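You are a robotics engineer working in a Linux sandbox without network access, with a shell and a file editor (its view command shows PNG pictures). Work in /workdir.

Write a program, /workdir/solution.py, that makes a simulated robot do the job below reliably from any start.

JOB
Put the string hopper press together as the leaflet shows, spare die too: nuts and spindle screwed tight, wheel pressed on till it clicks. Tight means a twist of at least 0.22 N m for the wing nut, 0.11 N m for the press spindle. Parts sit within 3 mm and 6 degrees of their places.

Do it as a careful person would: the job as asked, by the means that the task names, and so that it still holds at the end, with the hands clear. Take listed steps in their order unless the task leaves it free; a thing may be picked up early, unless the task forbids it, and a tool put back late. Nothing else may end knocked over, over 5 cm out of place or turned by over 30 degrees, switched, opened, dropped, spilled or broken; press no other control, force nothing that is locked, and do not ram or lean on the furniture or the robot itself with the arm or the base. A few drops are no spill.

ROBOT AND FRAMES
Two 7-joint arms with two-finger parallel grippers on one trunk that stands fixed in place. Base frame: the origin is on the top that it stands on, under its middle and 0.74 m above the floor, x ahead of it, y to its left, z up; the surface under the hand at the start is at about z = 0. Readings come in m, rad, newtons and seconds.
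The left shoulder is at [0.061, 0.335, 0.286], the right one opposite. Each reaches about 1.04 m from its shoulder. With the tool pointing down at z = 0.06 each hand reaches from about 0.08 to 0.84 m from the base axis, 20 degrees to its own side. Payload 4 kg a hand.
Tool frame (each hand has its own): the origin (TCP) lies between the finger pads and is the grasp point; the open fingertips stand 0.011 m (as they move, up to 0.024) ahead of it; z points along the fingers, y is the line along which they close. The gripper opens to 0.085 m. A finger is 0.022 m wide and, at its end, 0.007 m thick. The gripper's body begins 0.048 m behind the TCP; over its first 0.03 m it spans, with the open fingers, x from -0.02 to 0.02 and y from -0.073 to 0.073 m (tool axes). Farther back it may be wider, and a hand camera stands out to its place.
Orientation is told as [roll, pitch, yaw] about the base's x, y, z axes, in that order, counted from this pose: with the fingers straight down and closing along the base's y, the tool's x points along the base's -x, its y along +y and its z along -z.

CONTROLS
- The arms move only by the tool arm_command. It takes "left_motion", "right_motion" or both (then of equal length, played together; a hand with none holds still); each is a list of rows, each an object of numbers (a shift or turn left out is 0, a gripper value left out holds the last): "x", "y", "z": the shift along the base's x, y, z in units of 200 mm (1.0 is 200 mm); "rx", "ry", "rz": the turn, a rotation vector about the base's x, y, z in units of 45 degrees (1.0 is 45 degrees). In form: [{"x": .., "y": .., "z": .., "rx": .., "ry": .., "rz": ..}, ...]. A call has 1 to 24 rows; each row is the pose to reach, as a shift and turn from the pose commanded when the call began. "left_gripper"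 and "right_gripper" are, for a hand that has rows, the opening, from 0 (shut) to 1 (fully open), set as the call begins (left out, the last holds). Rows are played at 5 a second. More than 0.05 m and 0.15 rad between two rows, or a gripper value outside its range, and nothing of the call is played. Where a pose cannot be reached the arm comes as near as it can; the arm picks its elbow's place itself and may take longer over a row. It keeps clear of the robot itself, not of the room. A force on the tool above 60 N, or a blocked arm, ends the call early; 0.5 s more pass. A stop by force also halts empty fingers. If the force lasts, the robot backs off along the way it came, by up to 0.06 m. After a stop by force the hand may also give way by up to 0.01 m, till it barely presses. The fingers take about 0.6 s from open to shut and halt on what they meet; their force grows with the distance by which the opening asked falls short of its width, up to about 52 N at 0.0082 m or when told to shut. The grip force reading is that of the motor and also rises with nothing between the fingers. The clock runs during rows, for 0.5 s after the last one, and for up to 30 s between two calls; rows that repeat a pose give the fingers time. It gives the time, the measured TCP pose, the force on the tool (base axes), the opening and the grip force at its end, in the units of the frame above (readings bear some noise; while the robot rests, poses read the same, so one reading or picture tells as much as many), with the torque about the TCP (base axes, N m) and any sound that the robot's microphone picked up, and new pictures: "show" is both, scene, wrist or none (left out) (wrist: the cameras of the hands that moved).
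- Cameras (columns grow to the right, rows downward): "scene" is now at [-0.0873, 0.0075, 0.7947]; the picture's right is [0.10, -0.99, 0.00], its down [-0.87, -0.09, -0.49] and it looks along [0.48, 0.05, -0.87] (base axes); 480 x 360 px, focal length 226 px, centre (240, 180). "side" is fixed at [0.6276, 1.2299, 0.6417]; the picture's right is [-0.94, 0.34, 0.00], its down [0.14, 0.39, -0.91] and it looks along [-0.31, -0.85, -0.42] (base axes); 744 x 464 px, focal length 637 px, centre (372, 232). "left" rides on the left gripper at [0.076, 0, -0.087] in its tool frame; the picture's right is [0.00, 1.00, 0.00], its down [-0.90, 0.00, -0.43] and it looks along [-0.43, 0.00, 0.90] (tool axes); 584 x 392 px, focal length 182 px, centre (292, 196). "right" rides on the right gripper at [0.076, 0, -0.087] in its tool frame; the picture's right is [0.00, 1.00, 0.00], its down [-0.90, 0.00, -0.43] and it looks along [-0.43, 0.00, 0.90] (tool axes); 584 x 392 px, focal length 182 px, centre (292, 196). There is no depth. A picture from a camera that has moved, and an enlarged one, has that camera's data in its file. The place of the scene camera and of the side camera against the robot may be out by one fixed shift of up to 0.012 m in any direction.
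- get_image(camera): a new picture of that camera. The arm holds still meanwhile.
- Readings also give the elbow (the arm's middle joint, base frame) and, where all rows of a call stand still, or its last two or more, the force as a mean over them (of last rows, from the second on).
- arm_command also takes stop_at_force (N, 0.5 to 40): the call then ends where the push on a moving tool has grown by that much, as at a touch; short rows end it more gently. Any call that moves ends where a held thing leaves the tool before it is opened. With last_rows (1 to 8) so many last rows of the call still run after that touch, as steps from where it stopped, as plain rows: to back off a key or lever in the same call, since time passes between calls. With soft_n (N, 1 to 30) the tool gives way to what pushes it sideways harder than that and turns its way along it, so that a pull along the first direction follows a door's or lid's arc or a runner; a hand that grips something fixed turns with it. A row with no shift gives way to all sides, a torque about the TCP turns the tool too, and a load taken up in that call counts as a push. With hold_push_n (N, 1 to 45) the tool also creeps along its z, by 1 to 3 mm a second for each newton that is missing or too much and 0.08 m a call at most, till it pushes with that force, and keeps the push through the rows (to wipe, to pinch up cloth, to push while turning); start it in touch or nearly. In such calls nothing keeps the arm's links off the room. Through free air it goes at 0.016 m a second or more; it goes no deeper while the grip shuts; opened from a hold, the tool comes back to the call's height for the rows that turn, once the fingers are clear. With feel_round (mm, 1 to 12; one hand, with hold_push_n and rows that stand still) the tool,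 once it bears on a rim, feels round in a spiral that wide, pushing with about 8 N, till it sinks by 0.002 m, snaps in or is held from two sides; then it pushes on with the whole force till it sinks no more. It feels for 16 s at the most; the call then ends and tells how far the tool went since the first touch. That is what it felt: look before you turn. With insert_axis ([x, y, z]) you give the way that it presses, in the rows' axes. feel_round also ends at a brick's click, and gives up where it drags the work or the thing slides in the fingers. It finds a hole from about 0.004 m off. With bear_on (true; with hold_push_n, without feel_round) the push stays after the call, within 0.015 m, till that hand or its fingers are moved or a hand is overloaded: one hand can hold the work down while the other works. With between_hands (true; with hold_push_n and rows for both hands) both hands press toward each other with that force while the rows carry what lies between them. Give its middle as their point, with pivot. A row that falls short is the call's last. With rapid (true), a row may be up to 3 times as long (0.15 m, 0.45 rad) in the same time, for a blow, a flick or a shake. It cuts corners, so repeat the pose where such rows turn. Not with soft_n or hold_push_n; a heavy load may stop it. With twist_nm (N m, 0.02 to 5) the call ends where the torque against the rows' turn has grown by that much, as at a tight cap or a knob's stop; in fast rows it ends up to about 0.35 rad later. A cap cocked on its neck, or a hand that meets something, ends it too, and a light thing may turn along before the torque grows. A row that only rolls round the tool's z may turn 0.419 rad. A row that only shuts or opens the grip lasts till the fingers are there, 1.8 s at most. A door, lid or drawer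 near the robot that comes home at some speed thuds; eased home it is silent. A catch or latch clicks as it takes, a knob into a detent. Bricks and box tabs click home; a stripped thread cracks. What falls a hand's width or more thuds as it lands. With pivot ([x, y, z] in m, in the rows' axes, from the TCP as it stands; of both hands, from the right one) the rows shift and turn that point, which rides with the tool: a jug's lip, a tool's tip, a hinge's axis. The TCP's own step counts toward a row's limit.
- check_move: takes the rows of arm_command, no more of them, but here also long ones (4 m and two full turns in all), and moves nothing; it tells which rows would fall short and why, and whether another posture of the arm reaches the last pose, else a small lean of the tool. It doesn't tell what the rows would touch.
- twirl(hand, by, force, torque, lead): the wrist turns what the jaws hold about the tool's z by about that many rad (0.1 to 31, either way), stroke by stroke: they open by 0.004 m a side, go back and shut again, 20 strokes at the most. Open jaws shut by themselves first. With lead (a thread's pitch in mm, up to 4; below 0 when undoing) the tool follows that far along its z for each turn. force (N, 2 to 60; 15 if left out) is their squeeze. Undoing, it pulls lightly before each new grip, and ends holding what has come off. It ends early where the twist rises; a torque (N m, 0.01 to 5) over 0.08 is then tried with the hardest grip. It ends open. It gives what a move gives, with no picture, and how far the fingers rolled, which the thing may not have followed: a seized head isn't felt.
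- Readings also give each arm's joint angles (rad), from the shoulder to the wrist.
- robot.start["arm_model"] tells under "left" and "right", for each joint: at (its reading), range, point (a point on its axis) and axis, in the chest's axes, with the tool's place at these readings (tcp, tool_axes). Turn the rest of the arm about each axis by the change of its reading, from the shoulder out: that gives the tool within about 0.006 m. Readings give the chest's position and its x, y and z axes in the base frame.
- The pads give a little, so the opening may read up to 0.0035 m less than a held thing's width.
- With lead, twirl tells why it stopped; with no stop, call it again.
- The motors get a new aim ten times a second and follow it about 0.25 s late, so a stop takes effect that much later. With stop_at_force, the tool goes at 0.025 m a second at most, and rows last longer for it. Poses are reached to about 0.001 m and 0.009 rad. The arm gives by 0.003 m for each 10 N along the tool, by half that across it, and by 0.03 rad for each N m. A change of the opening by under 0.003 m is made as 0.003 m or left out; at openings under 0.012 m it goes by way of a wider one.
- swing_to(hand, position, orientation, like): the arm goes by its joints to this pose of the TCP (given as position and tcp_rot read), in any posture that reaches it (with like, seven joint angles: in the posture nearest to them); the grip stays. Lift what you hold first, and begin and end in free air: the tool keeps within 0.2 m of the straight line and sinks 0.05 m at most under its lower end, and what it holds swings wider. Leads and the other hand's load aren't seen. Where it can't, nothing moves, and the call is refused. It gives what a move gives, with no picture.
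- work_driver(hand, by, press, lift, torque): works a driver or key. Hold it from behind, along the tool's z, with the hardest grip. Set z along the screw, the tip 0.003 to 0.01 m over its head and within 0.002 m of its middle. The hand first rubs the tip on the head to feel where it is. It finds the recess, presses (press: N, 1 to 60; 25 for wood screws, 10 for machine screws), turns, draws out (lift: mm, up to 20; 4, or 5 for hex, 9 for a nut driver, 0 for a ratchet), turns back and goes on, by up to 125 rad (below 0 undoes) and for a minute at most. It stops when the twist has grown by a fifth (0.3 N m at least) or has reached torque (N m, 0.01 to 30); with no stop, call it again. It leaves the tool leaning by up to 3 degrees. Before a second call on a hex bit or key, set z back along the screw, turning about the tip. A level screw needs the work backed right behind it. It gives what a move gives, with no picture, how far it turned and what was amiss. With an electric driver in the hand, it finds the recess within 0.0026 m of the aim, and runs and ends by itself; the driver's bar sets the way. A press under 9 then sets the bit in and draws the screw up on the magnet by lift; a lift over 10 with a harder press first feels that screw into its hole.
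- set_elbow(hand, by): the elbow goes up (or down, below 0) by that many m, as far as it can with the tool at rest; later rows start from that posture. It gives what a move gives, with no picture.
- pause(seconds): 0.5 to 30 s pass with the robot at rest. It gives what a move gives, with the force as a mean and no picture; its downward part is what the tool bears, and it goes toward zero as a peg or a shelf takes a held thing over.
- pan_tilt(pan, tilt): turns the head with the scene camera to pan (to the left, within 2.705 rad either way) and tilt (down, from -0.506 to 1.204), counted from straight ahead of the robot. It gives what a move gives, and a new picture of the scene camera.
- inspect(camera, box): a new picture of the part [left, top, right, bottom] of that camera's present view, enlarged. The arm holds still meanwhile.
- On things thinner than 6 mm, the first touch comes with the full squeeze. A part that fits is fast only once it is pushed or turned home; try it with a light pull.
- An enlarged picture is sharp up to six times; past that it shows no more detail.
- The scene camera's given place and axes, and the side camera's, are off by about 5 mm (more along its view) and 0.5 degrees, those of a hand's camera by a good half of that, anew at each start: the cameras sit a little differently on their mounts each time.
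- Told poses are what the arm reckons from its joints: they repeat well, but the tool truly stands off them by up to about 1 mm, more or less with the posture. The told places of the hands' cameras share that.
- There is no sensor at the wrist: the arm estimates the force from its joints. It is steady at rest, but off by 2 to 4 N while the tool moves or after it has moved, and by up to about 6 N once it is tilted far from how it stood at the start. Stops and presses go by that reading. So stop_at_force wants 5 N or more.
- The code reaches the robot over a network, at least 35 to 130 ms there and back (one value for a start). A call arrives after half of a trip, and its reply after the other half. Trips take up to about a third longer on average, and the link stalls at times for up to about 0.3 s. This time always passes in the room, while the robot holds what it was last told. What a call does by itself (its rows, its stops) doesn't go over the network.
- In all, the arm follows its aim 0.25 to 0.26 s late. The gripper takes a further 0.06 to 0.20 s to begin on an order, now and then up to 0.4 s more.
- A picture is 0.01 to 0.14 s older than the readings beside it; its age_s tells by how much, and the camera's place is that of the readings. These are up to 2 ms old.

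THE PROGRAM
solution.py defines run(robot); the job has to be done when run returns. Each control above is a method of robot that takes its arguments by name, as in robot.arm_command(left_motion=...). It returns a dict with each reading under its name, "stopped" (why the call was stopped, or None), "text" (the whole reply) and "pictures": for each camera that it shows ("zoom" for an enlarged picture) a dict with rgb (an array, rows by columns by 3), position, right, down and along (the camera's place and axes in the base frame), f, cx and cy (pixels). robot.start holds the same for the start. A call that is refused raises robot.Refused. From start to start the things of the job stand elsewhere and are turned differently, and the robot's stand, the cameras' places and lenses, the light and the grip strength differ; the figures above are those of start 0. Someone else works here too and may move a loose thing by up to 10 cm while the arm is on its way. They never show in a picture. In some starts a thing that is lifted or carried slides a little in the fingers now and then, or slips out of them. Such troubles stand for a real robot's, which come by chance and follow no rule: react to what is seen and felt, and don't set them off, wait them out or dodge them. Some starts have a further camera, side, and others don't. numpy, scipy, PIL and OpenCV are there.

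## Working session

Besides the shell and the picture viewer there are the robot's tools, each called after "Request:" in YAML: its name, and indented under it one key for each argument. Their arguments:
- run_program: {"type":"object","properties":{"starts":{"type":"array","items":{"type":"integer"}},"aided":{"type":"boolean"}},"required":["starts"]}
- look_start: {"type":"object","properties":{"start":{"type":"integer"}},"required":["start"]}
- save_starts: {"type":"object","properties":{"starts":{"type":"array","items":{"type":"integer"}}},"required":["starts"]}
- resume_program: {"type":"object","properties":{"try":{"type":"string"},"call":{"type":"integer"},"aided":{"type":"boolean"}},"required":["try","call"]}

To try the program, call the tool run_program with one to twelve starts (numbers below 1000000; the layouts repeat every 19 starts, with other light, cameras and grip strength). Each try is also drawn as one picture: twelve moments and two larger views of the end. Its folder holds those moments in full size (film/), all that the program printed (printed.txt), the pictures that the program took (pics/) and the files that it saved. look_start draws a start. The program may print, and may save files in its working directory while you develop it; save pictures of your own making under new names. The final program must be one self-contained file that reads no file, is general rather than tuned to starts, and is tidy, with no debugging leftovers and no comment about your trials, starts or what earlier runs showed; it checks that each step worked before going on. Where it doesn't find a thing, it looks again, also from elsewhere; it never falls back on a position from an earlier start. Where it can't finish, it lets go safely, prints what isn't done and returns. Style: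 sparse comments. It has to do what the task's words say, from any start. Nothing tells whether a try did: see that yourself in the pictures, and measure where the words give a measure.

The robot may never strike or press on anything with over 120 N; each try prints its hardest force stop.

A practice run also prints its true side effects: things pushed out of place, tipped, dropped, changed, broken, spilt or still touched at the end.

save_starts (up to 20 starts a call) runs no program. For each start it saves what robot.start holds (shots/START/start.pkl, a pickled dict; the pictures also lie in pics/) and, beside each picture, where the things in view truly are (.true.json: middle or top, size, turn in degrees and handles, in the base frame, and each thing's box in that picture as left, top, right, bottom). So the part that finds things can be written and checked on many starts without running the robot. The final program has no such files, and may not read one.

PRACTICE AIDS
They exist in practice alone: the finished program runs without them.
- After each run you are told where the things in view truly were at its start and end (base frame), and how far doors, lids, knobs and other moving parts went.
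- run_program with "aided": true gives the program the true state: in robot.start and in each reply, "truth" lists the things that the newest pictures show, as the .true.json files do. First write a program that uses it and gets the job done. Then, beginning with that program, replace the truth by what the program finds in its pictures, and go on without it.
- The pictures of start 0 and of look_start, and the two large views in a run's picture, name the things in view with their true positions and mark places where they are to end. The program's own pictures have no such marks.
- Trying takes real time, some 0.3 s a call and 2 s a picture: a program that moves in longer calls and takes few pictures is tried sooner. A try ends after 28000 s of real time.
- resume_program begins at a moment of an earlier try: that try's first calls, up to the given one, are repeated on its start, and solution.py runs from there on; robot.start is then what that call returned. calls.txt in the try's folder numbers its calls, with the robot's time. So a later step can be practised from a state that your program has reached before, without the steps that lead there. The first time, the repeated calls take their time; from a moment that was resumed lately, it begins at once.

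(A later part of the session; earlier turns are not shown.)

```bash
cd /workdir; ls; ls dev dev/src runs; wc -l dev/src/*; cat dev/build.sh; cat dev/src/00_head.py dev/src/10_shapes.py
```

```text
__pycache__
dev
pics
runs
shots
solution.py
start0
dev:
aid.py
ba.py
build.sh
cam0.pkl
collect1.py
collect2.py
collect3.py
kin0.py
lib0.py
meas.py
off.py
sheet.py
src
t1.py
t2.py
t3.py

dev/src:
00_head.py
10_shapes.py
20_body.py
30_motion.py
40_vision.py
45_search.py
50_grips.py
60_cell.py

runs:
002_start1
003_start0
004_start0
005_start0
006_start0
006_start14
006_start3
006_start7
007_start0
008_start2
008_start6
009_start0
009_start17
009_start22
009_start26
009_start33
009_start34
   93 dev/src/00_head.py
  249 dev/src/10_shapes.py
  148 dev/src/20_body.py
  220 dev/src/30_motion.py
  209 dev/src/40_vision.py
  176 dev/src/45_search.py
  152 dev/src/50_grips.py
   79 dev/src/60_cell.py
 1326 total
#!/bin/bash
# usage: build.sh [extra files...]
cd /workdir; cat dev/src/*.py "$@" > solution.py; python3 -m py_compile solution.py
"""Assembles the string hopper press in the order of its leaflet.

Parts are found and measured by fitting models of their shapes to the edges in
the hand cameras' pictures. Grips and arm postures are chosen against the same
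models, and every step is checked by sight or by feel before the next begins.
"""
from dataclasses import dataclass
from functools import cached_property, lru_cache

import cv2
import numpy as np
from scipy import ndimage
from scipy.optimize import least_squares
from scipy.sparse.csgraph import dijkstra
from scipy.spatial.distance import cdist
from scipy.spatial.transform import Rotation

MM = 1e-3
DEG = np.pi / 180
X, Y, Z = np.eye(3)
DOWN = np.diag([-1.0, 1.0, -1.0])
HANDS = ("left", "right")


class Setback(Exception):
    """An attempt did not work out and may be tried afresh."""


# ---------------------------------------------------------------- geometry

def norm(v):
    return np.sqrt(np.einsum("...i,...i", v, v))


def unit(v):
    return v / np.maximum(norm(v), 1e-12)[..., None]


def turn(rotvec):
    return Rotation.from_rotvec(rotvec).as_matrix()


def rotvec(R):
    return Rotation.from_matrix(R).as_rotvec()


def frame(p=(0, 0, 0), R=np.eye(3)):
    T = np.eye(4)
    T[:3, :3], T[:3, 3] = R, p
    return T


def spin(angle):
    return frame(R=turn(angle * Z))


def inverse(T):
    return np.linalg.inv(T)


def carry(T, points):
    return points @ np.swapaxes(T[..., :3, :3], -1, -2) + (T[:3, 3] if T.ndim == 2 else T[..., None, :3, 3])


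def shifted(T, offset):
    T = T.copy()
    T[..., :3, 3] += offset
    return T


def twisted(T, twist, about):
    R = turn(twist[3:])
    return frame(about + twist[:3] - R @ about, R) @ T


def swing_between(a, b):
    """The least rotation that takes direction a to direction b."""
    axis = np.cross(a, b)
    return turn(unit(axis) * np.arctan2(norm(axis), a @ b))


def angle_between(a, b):
    return np.arctan2(norm(np.cross(a, b)), (a * b).sum(-1))


def heading(angle):
    return np.array([np.cos(angle), np.sin(angle), 0.0])


def along(a, b, step):
    n = max(1, int(round(norm(b - a) / step)))
    return a + (np.arange(n)[:, None] + 0.5) / n * (b - a)


# ------------------------------------------------------------------ shapes

class Solid:
    """A body made from a polygon, with a distance field of that polygon."""

    def __init__(self, polygon, pose):
        self.polygon = np.array(polygon, float) * MM
        self.pose, self.unpose = pose, inverse(pose)
        self.sides = list(zip(self.polygon, np.roll(self.polygon, -1, 0)))
        ways = unit(np.roll(self.polygon, -1, 0) - self.polygon)
        self.corners = self.polygon[(ways * np.roll(ways, 1, 0)).sum(1) < np.cos(25 * DEG)]

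    @cached_property
    def field(self):
        lo, hi = self.polygon.min(0) - 0.02, self.polygon.max(0) + 0.02
        cell = max((hi - lo).max() / 500, 0.2 * MM)
        grid = np.stack(np.meshgrid(*(np.arange(a, b + cell, cell) for a, b in zip(lo, hi)), indexing="ij"), -1)
        gap, inside = np.full(grid.shape[:2], np.inf), np.zeros(grid.shape[:2], bool)
        for a, b in self.sides:
            rel, side = grid - a, b - a
            if isinstance(self, Prism) or a[0] > 0 or b[0] > 0:
                share = np.clip(rel @ side / (side @ side), 0, 1)
                gap = np.minimum(gap, norm(rel - share[..., None] * side))
            if side[1]:
                crosses = (rel[..., 1] < 0) != (rel[..., 1] < side[1])
                inside ^= crosses & (rel[..., 0] + 1e-9 < rel[..., 1] * side[0] / side[1])
        return lo, cell, np.where(inside, -gap, gap)

    def planar(self, u, v):
        lo, cell, field = self.field
        i, j = (u - lo[0]) / cell, (v - lo[1]) / cell
        ci, cj = np.clip(i, 0, field.shape[0] - 1), np.clip(j, 0, field.shape[1] - 1)
        return field[(ci + 0.5).astype(int), (cj + 0.5).astype(int)] + cell * np.hypot(i - ci, j - cj)

    def blocks(self, points, eye):
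        """Whether this body lies between each point and the eye."""
        points, eye = carry(self.unpose, points), carry(self.unpose, eye)
        rays = unit(eye - points)
        slopes = 1 / np.where(np.abs(rays) < 1e-9, 1e-9, rays)
        a, b = (self.box[0] - points) * slopes, (self.box[1] - points) * slopes
        near = np.maximum(np.minimum(a, b).max(1), 0)
        far = np.minimum(np.maximum(a, b).min(1), norm(eye - points))
        hit = far > near
        if hit.any():
            t = near[hit, None] + (far - near)[hit, None] * np.linspace(0.1, 0.98, 28) ** 1.5
            hit[hit] = self.distance(points[hit, None] + t[..., None] * rays[hit, None]).min(1) < -0.25 * MM
        return hit


class Lathe(Solid):
    """A (radius, height) profile in mm, counterclockwise, revolved about z."""

    def __init__(self, profile, at=(0, 0, 0)):
        super().__init__(profile, frame(np.array(at) * MM))
        r, (z0, z1) = self.polygon[:, 0].max(), (self.polygon[:, 1].min(), self.polygon[:, 1].max())
        self.box = np.array([[-r, -r, z0], [r, r, z1]])

    def distance(self, p):
        return self.planar(np.hypot(p[..., 0], p[..., 1]), p[..., 2])

    def creases(self, step):
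        for r, z in self.corners[self.corners[:, 0] > 0]:
            a = np.linspace(0, 2 * np.pi, max(8, int(2 * np.pi * r / step)), endpoint=False)
            yield np.c_[r * np.cos(a), r * np.sin(a), z + 0 * a], np.c_[-np.sin(a), np.cos(a), 0 * a]

    def contours(self, eye, step):
        for (r0, z0), (r1, z1) in self.sides:
            if z1 - z0 > 1.6 * MM:
                cosine = (r0 + (r1 - r0) / (z1 - z0) * (eye[2] - z0)) / max(np.hypot(*eye[:2]), 1e-9)
                for sign in (-1, 1) if abs(cosine) < 1 else ():
                    out = heading(np.arctan2(eye[1], eye[0]) + sign * np.arccos(cosine))
                    yield line(r0 * out + z0 * Z, r1 * out + z1 * Z, step)


class Prism(Solid):
    """An outline in mm, drawn out from z0 to z1."""

    def __init__(self, outline, z0, z1, pose=np.eye(4)):
        super().__init__(outline, pose)
        self.box = np.c_[[self.polygon.min(0), self.polygon.max(0)], [z0 * MM, z1 * MM]]

    def distance(self, p):
        flat = self.planar(p[..., 0], p[..., 1])
        high = np.maximum(self.box[0, 2] - p[..., 2], p[..., 2] - self.box[1, 2])
        return np.minimum(np.maximum(flat, high), 0) + np.hypot(np.maximum(flat, 0), np.maximum(high, 0))

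    def contours(self, eye, step):
        return ()

    def creases(self, step):
        z0, z1 = self.box[:, 2]
        for a, b in self.sides:
            for z in (z0, z1):
                yield line(np.r_[a, z], np.r_[b, z], step)
        for a in self.corners if z1 - z0 > 6 * MM else ():
            yield line(np.r_[a, z0], np.r_[a, z1], step)


def line(a, b, step):
    points = along(a, b, step)
    return points, np.tile(unit(b - a), (len(points), 1))


def block(x0, x1, y0, y1, z0, z1):
    return Prism([(x0, y0), (x1, y0), (x1, y1), (x0, y1)], z0, z1)


def sleeve(bore, outer, z0, z1, chamfer, at=(0, 0, 0)):
    c = chamfer
    return Lathe([(bore + c, z0), (outer, z0), (outer, z1), (bore + c, z1), (bore, z1 - c), (bore, z0 + c)], at)


def rod(radius, z0, z1, at):
    return Lathe([(0, z0), (radius, z0), (radius, z1), (0, z1)], at)


class Shape:
    """Solids in a part's own frame: z is up and 0 at its foot, as it is fitted.

    order is its symmetry about z, 0 for round things; a reversible one is the same upside down.
    """

    def __init__(self, name, solids, colour=None, order=0, reversible=False):
        self.name, self.solids, self.colour, self.order = name, solids, colour, order
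        self.reversible = reversible
        self.cloud = self.edges(np.array([1.0, 0, 0]), 3 * MM)[0]
        self.box = np.array([self.cloud.min(0), self.cloud.max(0)])
        self.middle = self.box.mean(0)
        self.height = self.box[1, 2]
        self.radius = norm(self.cloud - self.middle).max()

    @lru_cache(maxsize=None)
    def creases(self, step):
        runs = [(carry(s.pose, p), t @ s.pose[:3, :3].T) for s in self.solids for p, t in s.creases(step)]
        return tuple(map(np.concatenate, zip(*runs)))

    def edges(self, eye, step):
        """Points and directions, about step apart, of the creases and of the contours as seen from eye."""
        runs = [(carry(s.pose, p), t @ s.pose[:3, :3].T) for s in self.solids for p, t in s.contours(carry(s.unpose, eye), step)]
        return tuple(map(np.concatenate, zip(self.creases(1.15 ** round(np.log(step) / np.log(1.15))), *runs)))

    def alike(self, steps=24):
        """The moves that leave the shape looking the same."""
        n = self.order or steps
        moves = np.array([spin(2 * np.pi * i / n) for i in range(n)])
        over = frame(self.height * Z, turn(np.pi * Y))
        return np.r_[moves, over @ moves] if self.reversible else moves

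    @cached_property
    def balls(self):
        """A row of balls (x, y, z, radius) that covers the shape."""
        size = np.ptp(self.box, axis=0)
        way = np.eye(3)[size.argmax()] * size.max() / 2
        centres = along(self.middle - way, self.middle + way, np.median(size) / 2)
        gaps = norm(self.cloud[:, None] - centres)
        owner = gaps.argmin(1)
        return np.c_[centres, [gaps[owner == i, i].max(initial=0.01) for i in range(len(centres))]]


UPRIGHT_PLANE = frame(R=turn(90 * DEG * X))
POST_X, POST_Y, PLATE_TOP = 80, 30, 18
SPARE_AT = (-60, -50)
POST = [(0, 18), (5.95, 18), (5.95, 162), (3.9, 165.3), (3.9, 181), (3.05, 182), (0, 182)]
CUP = [(0, 0), (25.9, 0), (25.9, 12), (29.5, 12), (29.5, 17.7), (23.4, 17.7), (22.5, 16.8), (22.5, 2.8), (0, 2.8)]
WING = [(8.5, 2.6), (11.9, 3.1), (20.8, 14.1), (19.4, 21.1), (16.8, 23), (11.4, 21.8), (6.3, 12)]
LOBES = [(27.6 + 1.2 * np.cos(8 * a)) * heading(a)[:2] for a in np.arange(64) * np.pi / 32]

STAND = Shape("press stand", [
    block(-109.3, 109.3, -89.3, 89.3, 6, PLATE_TOP),
    Lathe([(36.2, 18), (39.7, 18), (39.7, 23.8), (36.2, 23.8)], (0, POST_Y, 0)),
    Lathe([(27, 18), (30.7, 18), (30.7, 23.8), (27, 23.8)], (*SPARE_AT, 0)),
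    Lathe(POST, (-POST_X, POST_Y, 0)), Lathe(POST, (POST_X, POST_Y, 0))], "red", 1)
DISH = Shape("catch dish", [
    Lathe([(0, 0), (34.4, 0), (34.4, 7.2), (50, 17.7), (49.7, 18.6), (33.6, 7.8), (33.6, 0.8), (0, 0.8)])], "steel")
STAR_DIE = Shape("star die", [Lathe(CUP)], "copper")
NOODLE_DIE = Shape("noodle die", [Lathe(CUP)], "brass")
SHORT_SPACER = Shape("short spacer", [sleeve(6.5, 11, 0, 40, 1)], "steel", reversible=True)
LONG_SPACER = Shape("long spacer", [sleeve(6.5, 11, 0, 80, 1)], "steel", reversible=True)
BRACKET = Shape("barrel bracket", [
    sleeve(26.4, 35.9, 0, 12, 1.5), block(34, 70, -10.8, 10.8, 0, 12), block(-70, -34, -10.8, 10.8, 0, 12),
    sleeve(6.5, 12.9, 0, 12, 1.4, (POST_X, 0, 0)), sleeve(6.5, 12.9, 0, 12, 1.4, (-POST_X, 0, 0))], "red", 2)
BARREL = Shape("barrel", [
    Lathe([(18.3, 0), (20.8, 0), (21.8, 1), (21.8, 14), (25.35, 14), (25.35, 62), (19.7, 62), (18.4, 60.7)])], "brass")
PISTON = Shape("piston", [
    Lathe([(0, 0), (16.7, 0), (17.7, 1), (17.7, 36), (25.4, 36), (25.4, 50), (0, 50)]), rod(9, 49, 51.5, (0, 0, 0))], "wood")
BRIDGE = Shape("top bridge", [
    sleeve(5, 14.9, 0, 16, 1.2), block(11, 71, -9.8, 9.8, 0, 16), block(-71, -11, -9.8, 9.8, 0, 16),
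    sleeve(6.4, 12.9, 0, 16, 1.4, (POST_X, 0, 0)), sleeve(6.4, 12.9, 0, 16, 1.4, (-POST_X, 0, 0))], "red", 2)
NUT = Shape("wing nut", [
    Lathe([(4.4, 0), (8.9, 0), (8.9, 12), (4.4, 12)]),
    Prism(WING, -1.8, 1.8, UPRIGHT_PLANE), Prism(WING, -1.8, 1.8, spin(np.pi) @ UPRIGHT_PLANE)], "brass", 2)
SPINDLE = Shape("press spindle", [
    Lathe([(0, 0), (3.3, 0), (4.2, 1), (4.2, 36), (14.9, 36), (14.9, 52), (3.75, 52), (3.75, 63.3), (3.05, 64), (0, 64)])], "steel")
WHEEL = Shape("hand wheel", [Prism(LOBES, 0, 14), Lathe([(0, 14), (23.8, 14), (19.8, 18), (0, 18)])], "black", 8)
SOCKET = Shape("socket", [Lathe([(4.8, 0), (11.9, 0), (11.9, 20.5), (6.1, 20.5), (4.8, 19.2)])])
SOCKET_AT = (-45, -200, 0)
MAT = Shape("mat", [block(-169.3, 169.3, -439.3, 439.3, -10, 0)], order=1)
FIXTURES = Shape("fixtures", [
    *(rod(6, 0, 12, (x, y, 0)) for x in (-120, -45) for y in (172, 234)),
    *(block(91, 139, y - 5, y + 5, 0, 12) for y in (-342, -238)),
    *(block(6, 44, y - 5, y + 5, 0, 12) for y in (-327, -253))], order=1)
LEAFLET = Shape("leaflet", [Prism([(180, -10), (390, -10), (390, 260), (325, 260)], -225, 225, UPRIGHT_PLANE)], order=1)
WALL = Shape("wall", [block(385, 600, -1200, 1200, -10, 1200)], order=1)
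MAT_TOP = 0.01
KIT = {BRACKET: 1, BRIDGE: 1, DISH: 1, STAR_DIE: 1, NOODLE_DIE: 1, BARREL: 1, PISTON: 1, WHEEL: 1, SPINDLE: 1,
       LONG_SPACER: 2, SHORT_SPACER: 2, NUT: 2}


@dataclass(eq=False)
class Thing:
    shape: Shape
    pose: np.ndarray

    @classmethod
    def about(cls, shape, middle, R):
        return cls(shape, frame(middle - R @ shape.middle, R))

    @property
    def middle(self):
        return carry(self.pose, self.shape.middle)

    @property
    def axis(self):
        return self.pose[:3, 2]

    @property
    def points(self):
        return carry(self.pose, self.shape.cloud)

    @property
    def bounds(self):
        half = np.abs(self.pose[:3, :3]) @ np.ptp(self.shape.box, axis=0) / 2
        return self.middle - half, self.middle + half

    def distance(self, points):
        local = carry(inverse(self.pose), points)
        return np.min([s.distance(carry(s.unpose, local)) for s in self.shape.solids], 0)

    def blocks(self, points, eye):
        hidden = np.zeros(len(points), bool)
        rays = unit(points - eye)
        near = norm(np.cross(self.middle - eye, rays)) < self.shape.radius
        if near.any():
            back = inverse(self.pose)
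            local, eye = carry(back, points[near]), carry(back, eye)
            hidden[near] = np.any([s.blocks(local, eye) for s in self.shape.solids], 0)
        return hidden
```

```bash
cd /workdir; cat dev/src/20_body.py dev/src/30_motion.py
```

```text
# -------------------------------------------------------- the robot's body

CAMERA_AT = np.array([0.076, 0, -0.087])
CAMERA_AXES = turn(-25.5 * DEG * Y) @ turn(90 * DEG * Z)
FULL_OPENING = 0.085
JOINT_MARGIN = 0.1


def chain(a, b, radius, step=None):
    a, b = np.array(a, float), np.array(b, float)
    n = int(np.ceil(norm(b - a) / (step or 1.1 * radius))) + 1
    return np.c_[np.linspace(a, b, n), np.full(n, radius)]


def fingertip(opening):
    """How far the fingertips stand ahead of the TCP."""
    return np.sqrt(0.0575 ** 2 - (opening / 2 - 0.0057) ** 2) - 0.033


@lru_cache(maxsize=None)
def _hand_balls(opening_mm):
    y, tip = opening_mm / 2, fingertip(opening_mm * MM) / MM
    share = opening_mm * MM / FULL_OPENING
    knuckle, driver = (y + 25.5, tip - 51), (55.5 + 6.6 * share, -64 - 23.6 * share)
    finger = [chain((-9, y + 2, tip - 2), (9, y + 2, tip - 2), 2, 6), chain((-9, y + 5, tip - 2), (9, y + 5, tip - 2), 2, 9),
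              chain((-7.5, y + 3.5, tip - 7), (7.5, y + 3.5, tip - 7), 3.5, 7.5)]
    for s in (-1, 1):
        finger += [chain((5 * s, y + 6.5, tip - 13), (5 * s, y + 6.5, tip - 36), 6.5, 8),
                   chain((10 * s, y + 9, tip - 45), (10 * s, 16, -75), 9, 16),
                   chain((6 * s, *knuckle), (6 * s, *driver), 9, 14)]
    finger = np.concatenate(finger + [chain((0, y + 14, tip - 47), (0, *knuckle), 10), chain((0, *driver), (0, 31, -84), 11, 16)])
    body = [chain((0, -14, -69), (0, 14, -69), 20, 14), chain((0, 0, -124), (0, 0, -310), 44, 35),
            *(chain((x, -18, -109), (x, 18, -109), 19, 18) for x in (-20, 20)),
            *(chain((-44, y, -95), (-44, y, -112), 15, 17) for y in (-8, 8)),
            chain((45, 0, -119), (70, 0, -108), 9, 25), chain((82, 0, -100), (82, 0, -100), 20),
            chain((62, -36, -156), (62, 36, -156), 21, 24)]
    return np.concatenate([finger, finger * [1, -1, 1, 1], *body]) * MM


def hand_balls(opening):
    """Balls (x, y, z, radius) in the tool frame that make up a hand."""
    return _hand_balls(int(round(np.clip(opening, 0, FULL_OPENING) / MM)))


def wary_hand(opening):
    """The hand's balls with a margin that grows from the fingertips backwards."""
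    balls = hand_balls(opening).copy()
    balls[:, 3] += np.clip(0.05 * (fingertip(opening) - balls[:, 2]), 0.6 * MM, 7 * MM)
    return balls


def carry_balls(T, balls):
    centres = carry(T, balls[:, :3])
    return np.concatenate([centres, np.broadcast_to(balls[:, 3:], centres.shape[:-1] + (1,))], -1)


def ball_gap(a, b):
    """The least gap between the balls a[..., :, :] and the balls b."""
    return (norm(a[..., :, None, :3] - b[..., None, :, :3]) - a[..., :, None, 3] - b[..., None, :, 3]).min((-1, -2))


TRUNK = np.concatenate([
    chain((0, 0, 0), (0, 0, 0.045), 0.06), chain((0, 0, 0.1), (-0.16, 0, 0.75), 0.035),
    *(chain((-0.1, y, 0.095), (0.07, y, 0.095), 0.025) for y in (-0.015, 0.015)),
    chain((-0.1, -0.05, 0.79), (-0.1, 0.05, 0.79), 0.07)])


def wrap(a):
    return (a + np.pi) % (2 * np.pi) - np.pi


def zyz(R):
    """Both sets of z-y-z angles of rotations R, stacked on a new last-but-one axis."""
    a = np.stack([np.arctan2(R[..., 1, 2], R[..., 0, 2]), np.arccos(np.clip(R[..., 2, 2], -1, 1)),
                  np.arctan2(R[..., 2, 1], -R[..., 2, 0])], -1)
    return np.stack([a, wrap(a * [1, -1, 1] + [np.pi, 0, np.pi])], -2)


class Linkage:
    """Kinematics of one arm."""

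    def __init__(self, start, hand):
        model, axes, origin = start["arm_model"][hand], np.array(start["chest axes"]).T, np.array(start["chest position"])
        self.at = np.array(model["at"])
        self.lo, self.hi = np.array(model["range"]).T
        self.points = np.array(model["point"]) @ axes.T + origin
        self.axes = unit(np.array(model["axis"]) @ axes.T)
        self.cross = np.array([np.cross(np.eye(3), a) for a in self.axes])
        self.tool = frame(axes @ model["tcp"] + origin, turn(rotvec(axes @ np.array(model["tool_axes"]).T)))
        tool, points, axes = (a[0] for a in self.forward(np.zeros((1, 7))))
        self.signs = np.sign(axes.sum(1))
        self.tool_at_zero = tool[:3, :3]
        self.shoulder = np.r_[points[0, :2], points[1, 2]]
        self.upper, self.fore, self.wrist = np.diff([*points[[1, 3, 5], 2], tool[2, 3]])
        self.column = chain(self.shoulder * [1, 1, 0], self.shoulder, 0.055)

    def forward(self, q):
        """Tool poses, and a point and the axis of each joint, for rows of joint angles."""
        R, t = np.tile(np.eye(3), (len(q), 1, 1)), np.zeros((len(q), 3))
        points, axes = np.empty((2, len(q), 7, 3))
        for j, K in enumerate(self.cross):
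            points[:, j], axes[:, j] = R @ self.points[j] + t, R @ self.axes[j]
            a = (q[:, j] - self.at[j])[:, None, None]
            R = R @ (np.eye(3) + np.sin(a) * K + (1 - np.cos(a)) * (K @ K))
            t = points[:, j] - R @ self.points[j]
        T = np.tile(np.eye(4), (len(q), 1, 1))
        T[:, :3, :3], T[:, :3, 3] = R, t
        return T @ self.tool, points, axes

    def follow(self, q, goal, rounds=6):
        """The least change of each row of q that brings the tool to goal, and the miss."""
        for _ in range(rounds):
            T, points, axes = self.forward(q)
            miss = np.c_[goal[..., :3, 3] - T[:, :3, 3], 0.3 * rotvec(goal[..., :3, :3] @ T[:, :3, :3].transpose(0, 2, 1))]
            J = np.concatenate([np.cross(axes, T[:, None, :3, 3] - points), 0.3 * axes], 2)
            step = (J @ np.linalg.solve(J.transpose(0, 2, 1) @ J + 1e-4 * np.eye(6), miss[..., None]))[..., 0]
            q = q + step / np.maximum(1, np.abs(step).max(1) / 0.4)[:, None]
        return q, norm(miss)

    def postures(self, T, n=24):
        """Rough joint angles for tool poses T, all round the elbow's circle: (poses, 4n, 7), NaN if out of reach."""
        span = T[:, :3, 3] - self.wrist * T[:, :3, 2] - self.shoulder
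        length, way = norm(span)[:, None, None], unit(span)[:, None]
        cosine = (self.upper ** 2 + length ** 2 - self.fore ** 2) / (2 * self.upper * length)
        sine = np.sqrt(np.where(np.abs(cosine) < 1, 1 - cosine ** 2, np.nan))
        side = unit(np.cross(way, Z + 1e-6 * X))
        a = np.linspace(-0.62 * np.pi, 0.62 * np.pi, n)[None, :, None]
        upper = cosine * way + sine * (np.cos(a) * np.cross(side, way) + np.sin(a) * side)
        fore = (span[:, None] - self.upper * upper) / self.fore
        hinge = unit(np.cross(upper, fore))
        at_elbow = np.stack([np.cross(hinge, fore), hinge, fore], -2)
        q = np.empty((len(T), n, 2, 2, 7))
        q[..., :3] = zyz(np.stack([np.cross(hinge, upper), hinge, upper], -1))[:, :, :, None]
        q[..., 3] = angle_between(upper, fore)[:, :, None, None]
        q[..., 4:] = zyz(at_elbow @ (T[:, None, :3, :3] @ self.tool_at_zero.T))[:, :, None]
        return q.reshape(len(T), -1, 7) * self.signs

    def slack(self, q):
        return np.minimum(q - self.lo, self.hi - q).min(-1)

    def balls(self, q):
        """Tool poses and the balls of upper arm and forearm."""
        T, points, _ = self.forward(q)
        t = np.linspace(0, 1, 9)[1:, None]
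        limbs = [points[:, a, None] + t * (points[:, b] - points[:, a])[:, None] for a, b in ((1, 3), (3, 5))]
        return T, np.concatenate([np.concatenate(limbs, 1), np.full((len(q), 16, 1), 0.055)], -1)


# ------------------------------------------------------------------ motion

COARSE_HAND = np.concatenate([chain((0, 0, -0.01), (0, 0, -0.01), 0.055), chain((0, -0.03, -0.07), (0, 0.03, -0.07), 0.05),
                              chain((0.05, 0, -0.13), (0.05, 0, -0.13), 0.06), chain((0, 0, -0.13), (0, 0, -0.31), 0.05)])


def gap_to(things, balls, reach=0.04):
    """The least gap, up to reach, between each set of balls and the things or the table."""
    x, y, z, radius = np.ascontiguousarray(np.moveaxis(balls, -1, 0))
    gaps, pad = z - radius, radius + reach
    for thing in things:
        lo, hi = thing.bounds
        near = (z - pad < hi[2]) & (y + pad > lo[1]) & (y - pad < hi[1]) & (x + pad > lo[0]) & (x - pad < hi[0])
        if near.any():
            gaps[near] = np.minimum(gaps[near], thing.distance(balls[near][:, :3]) - radius[near])
    return np.minimum(gaps.min(-1), reach)


def rows_for(shift, rot, n):
    steps = np.linspace(0, 1, n + 1)[1:, None] * np.r_[shift / 0.2, rot / (45 * DEG)]
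    return [dict(zip(("x", "y", "z", "rx", "ry", "rz"), map(float, s))) for s in steps]


class Arm:
    """One arm: its readings, its moves and the search for clear postures and routes."""

    def __init__(self, cell, name):
        self.cell, self.name = cell, name
        self.links = Linkage(cell.robot.start, name)
        self.side = np.sign(self.links.shoulder[1])
        self.lens = cell.robot.start["pictures"][name]
        self.camera_error = np.eye(4)
        self.held = self.grip = None
        self.rng = np.random.default_rng(0)

    @property
    def other(self):
        return next(a for a in self.cell.arms if a is not self)

    def reading(self, key):
        return self.cell.readings[f"{self.name}_{key}"]

    @property
    def tool(self):
        return frame(self.reading("position"), Rotation.from_euler("xyz", self.reading("tcp_rot")).as_matrix() @ DOWN)

    @property
    def joints(self):
        return np.array(self.reading("joint angles"))

    @property
    def opening(self):
        return self.reading("opening")

    @property
    def force(self):
        return np.array(self.reading("force"))

    def body(self, q):
        T, limbs = self.links.balls(q)
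        return T, np.concatenate([limbs, carry_balls(T, COARSE_HAND)], 1)

    def robot_in_sight(self):
        """Balls of the robot that may hide things from this arm's camera."""
        hand = hand_balls(self.opening)
        fingers = carry_balls(self.tool, hand[(hand[:, 0] < 0.03) & (hand[:, 2] > -0.1)])
        return np.concatenate([fingers, TRUNK, self.links.column, self.other.links.column, self.other.body(self.other.joints[None])[1][0]])

    def arm_gap(self, q, things, shy=True):
        """Clearance of the limbs from the things and of the whole arm from the robot."""
        _, balls = self.body(q)
        fixed = [TRUNK, self.other.links.column] + ([self.other.body(self.other.joints[None])[1][0]] if shy else [])
        return np.min([gap_to(things, balls[:, :16], 0.05) - 0.01, ball_gap(balls, np.concatenate(fixed)) - 0.015,
                       ball_gap(balls[:, 12:], self.links.column), ball_gap(balls[:, 16:20], balls[:, :8])], 0)

    def travel_gap(self, q):
        things, balls = self.cell.obstacles(), hand_balls(self.opening)
        if self.held:
            balls = np.r_[balls, carry_balls(self.grip, self.held.shape.balls)]
        return np.minimum(gap_to(things, carry_balls(self.links.forward(q)[0], balls)), self.arm_gap(q, things))

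    def rate(self, strokes, start=None, sweep=0.0):
        """The cost of the best rough posture for each stroke of tool poses, and all postures' costs and angles."""
        count, length = strokes.shape[:2]
        q = self.links.postures(strokes.reshape(-1, 4, 4)).reshape(count, length, -1, 7)
        slack = self.links.slack(q).min(1)
        fine = (slack > JOINT_MARGIN) & (np.abs(np.diff(q, axis=1)).max((1, 3), initial=0) < 0.9)
        fine &= np.abs(q[:, 0, :, 6]) < self.links.hi[6] - JOINT_MARGIN - sweep
        cost = (3 * np.maximum(0.35 - slack, 0) + 3 * np.maximum(0.4 - np.abs(q[..., 5]).min(1), 0)
                + 1.5 * np.maximum(np.abs(q[..., 1]).max(1) - 0.9, 0))
        if start is not None:
            change = np.abs(q[:, 0] - start)
            cost += 0.4 * change.max(-1) + 0.05 * change.sum(-1)
        cost = np.where(fine, cost, np.inf)
        return cost.min(1), cost, q[:, 0]

    def posture(self, stroke, start=None, sweep=0.0):
        """Joint angles at the stroke's first pose from which all of it is clear, or None."""
        _, cost, q = self.rate(stroke[None], self.joints if start is None else start, sweep)
        order = np.argsort(cost[0])[:24]
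        order = order[np.isfinite(cost[0, order])]
        if not len(order):
            return None
        things, fine, q = self.cell.obstacles(), np.ones(len(order), bool), q[0, order]
        for i, T in enumerate(stroke):
            q, miss = self.links.follow(q, T)
            fine &= (miss < 1e-3) & (self.links.slack(q) > 0.04) & (self.arm_gap(q, things, shy=False) > 0.012)
            first = q if i == 0 else first
        return first[fine.argmax()] if fine.any() else None

    def route(self, goal):
        """Postures that lead to goal by straight lines in joint space."""
        ends = np.array([self.joints, goal])
        margins = np.minimum(0.025, self.travel_gap(ends) - 0.004)

        def clear(a, b):
            q = np.linspace(a, b, int(np.abs(b - a).max() / 0.04) + 2)
            need = (margins + 0.04 * np.abs(q[:, None] - ends).max(-1)).min(1)
            return (self.travel_gap(q) > np.minimum(need, 0.025)).all()

        if clear(*ends):
            return [goal]
        T = self.links.forward(ends)[0]
        raised = [self.links.follow(ends, shifted(T, lift * Z))[0] for lift in (0.06, 0.14, 0.24)]
        nodes = np.concatenate(raised)
        for spread in (0.25, 0.5, 0.9):
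            share = self.rng.uniform(0, 1, (120, 1))
            more = raised[1][0] * (1 - share) + raised[1][1] * share + self.rng.normal(0, spread, (120, 7))
            nodes = np.r_[nodes, more]
            nodes = nodes[(self.links.slack(nodes) > 0.05) & (self.travel_gap(nodes) > 0.025)]
            stops = np.r_[ends, nodes]
            cost, checked = np.abs(stops[:, None] - stops).max(-1) + 0.3, set()
            for _ in range(80):
                total, before = dijkstra(cost, indices=1, return_predecessors=True)
                if not np.isfinite(total[0]):
                    break
                path = [0]
                while path[-1] != 1:
                    path.append(before[path[-1]])
                for a, b in zip(path, path[1:]):
                    if (a, b) not in checked and not clear(stops[a], stops[b]):
                        cost[a, b] = cost[b, a] = 0
                        break
                    checked.add((a, b))
                else:
                    return list(stops[path[1:]])
        raise Setback(f"no clear way for the {self.name} arm")

    def swing(self, goal, pose=None):
        """Go to the posture goal through free air; pose is the exact tool pose there."""
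        todo = self.route(goal)
        while todo:
            start, q = self.joints, todo[0]
            T = self.links.forward(np.linspace(start, q, 12))[0]
            path, step = T[:, :3, 3], np.abs(q - start).max()
            stray = norm(path - np.linspace(path[0], path[-1], 12)).max()
            end = T[-1] if len(todo) > 1 or pose is None else pose
            if step < 0.3 or (stray < 0.12 and path[:, 2].min() > min(path[0, 2], path[-1, 2]) - 0.03):
                try:
                    self.check(self.cell.call(
                        "swing_to", hand=self.name, position=end[:3, 3].tolist(), like=q.tolist(),
                        orientation=Rotation.from_matrix(end[:3, :3] @ DOWN).as_euler("xyz").tolist()))
                    todo.pop(0)
                    continue
                except self.cell.robot.Refused as refusal:
                    if step < 0.3:
                        raise Setback(f"swing refused: {refusal}") from None
            todo.insert(0, (start + q) / 2)

    def check(self, reply):
        if reply["stopped"]:
            raise Setback(reply["stopped"])

    def command(self, rows, opening=None, **options):
        if opening is not None:
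            options[f"{self.name}_gripper"] = float(np.clip(opening / FULL_OPENING, 0, 1))
        return self.cell.call("arm_command", **{f"{self.name}_motion": rows}, **options)

    def step(self, shift, rot=np.zeros(3), speed=0.12, **options):
        """A straight move by shift and rot; the last reply."""
        n = int(np.ceil(max(norm(shift) / (0.2 * speed), norm(rot) / 0.12, 1)))
        calls = -(-n // 24)
        for _ in range(calls):
            reply = self.command(rows_for(shift / calls, rot / calls, -(-n // calls)), **options)
            if reply["stopped"]:
                break
        return reply

    def move(self, goal, **options):
        T = self.tool
        return self.step(goal[:3, 3] - T[:3, 3], rotvec(goal[:3, :3] @ T[:3, :3].T), **options)


    def settle(self, goal):
        for _ in range(3):
            T = self.tool
            if norm(goal[:3, 3] - T[:3, 3]) < 0.25 * MM and norm(rotvec(goal[:3, :3] @ T[:3, :3].T)) < 0.2 * DEG:
                break
            self.check(self.move(goal))

    def jaws(self, opening):
        self.command([{}], opening)

    def look(self, points, margin=0.008):
        """An enlarged picture of the points, or None where they are out of sight."""
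        eye = self.tool @ frame(CAMERA_AT, CAMERA_AXES)
        local = carry(inverse(eye), points)
        local = local[local[:, 2] > 0.03]
        size = np.array([self.lens["cx"], self.lens["cy"]]) * 2
        uv = size / 2 + self.lens["f"] * local[:, :2] / local[:, 2:]
        inside = ((uv > 0) & (uv < size)).all(1)
        if not inside.any():
            return None
        pad = self.lens["f"] * margin / np.median(local[inside, 2]) + 2
        lo, hi = uv[inside].min(0) - pad, uv[inside].max(0) + pad
        half = np.clip(((hi - lo) / size).max(), 0.168, 1) * size / 2
        middle = np.clip((lo + hi) / 2, half, size - half)
        box = np.round(np.r_[middle - half, middle + half]).astype(int).tolist()
        return View(self.cell.call("inspect", camera=self.name, box=box)["pictures"]["zoom"], self)
```

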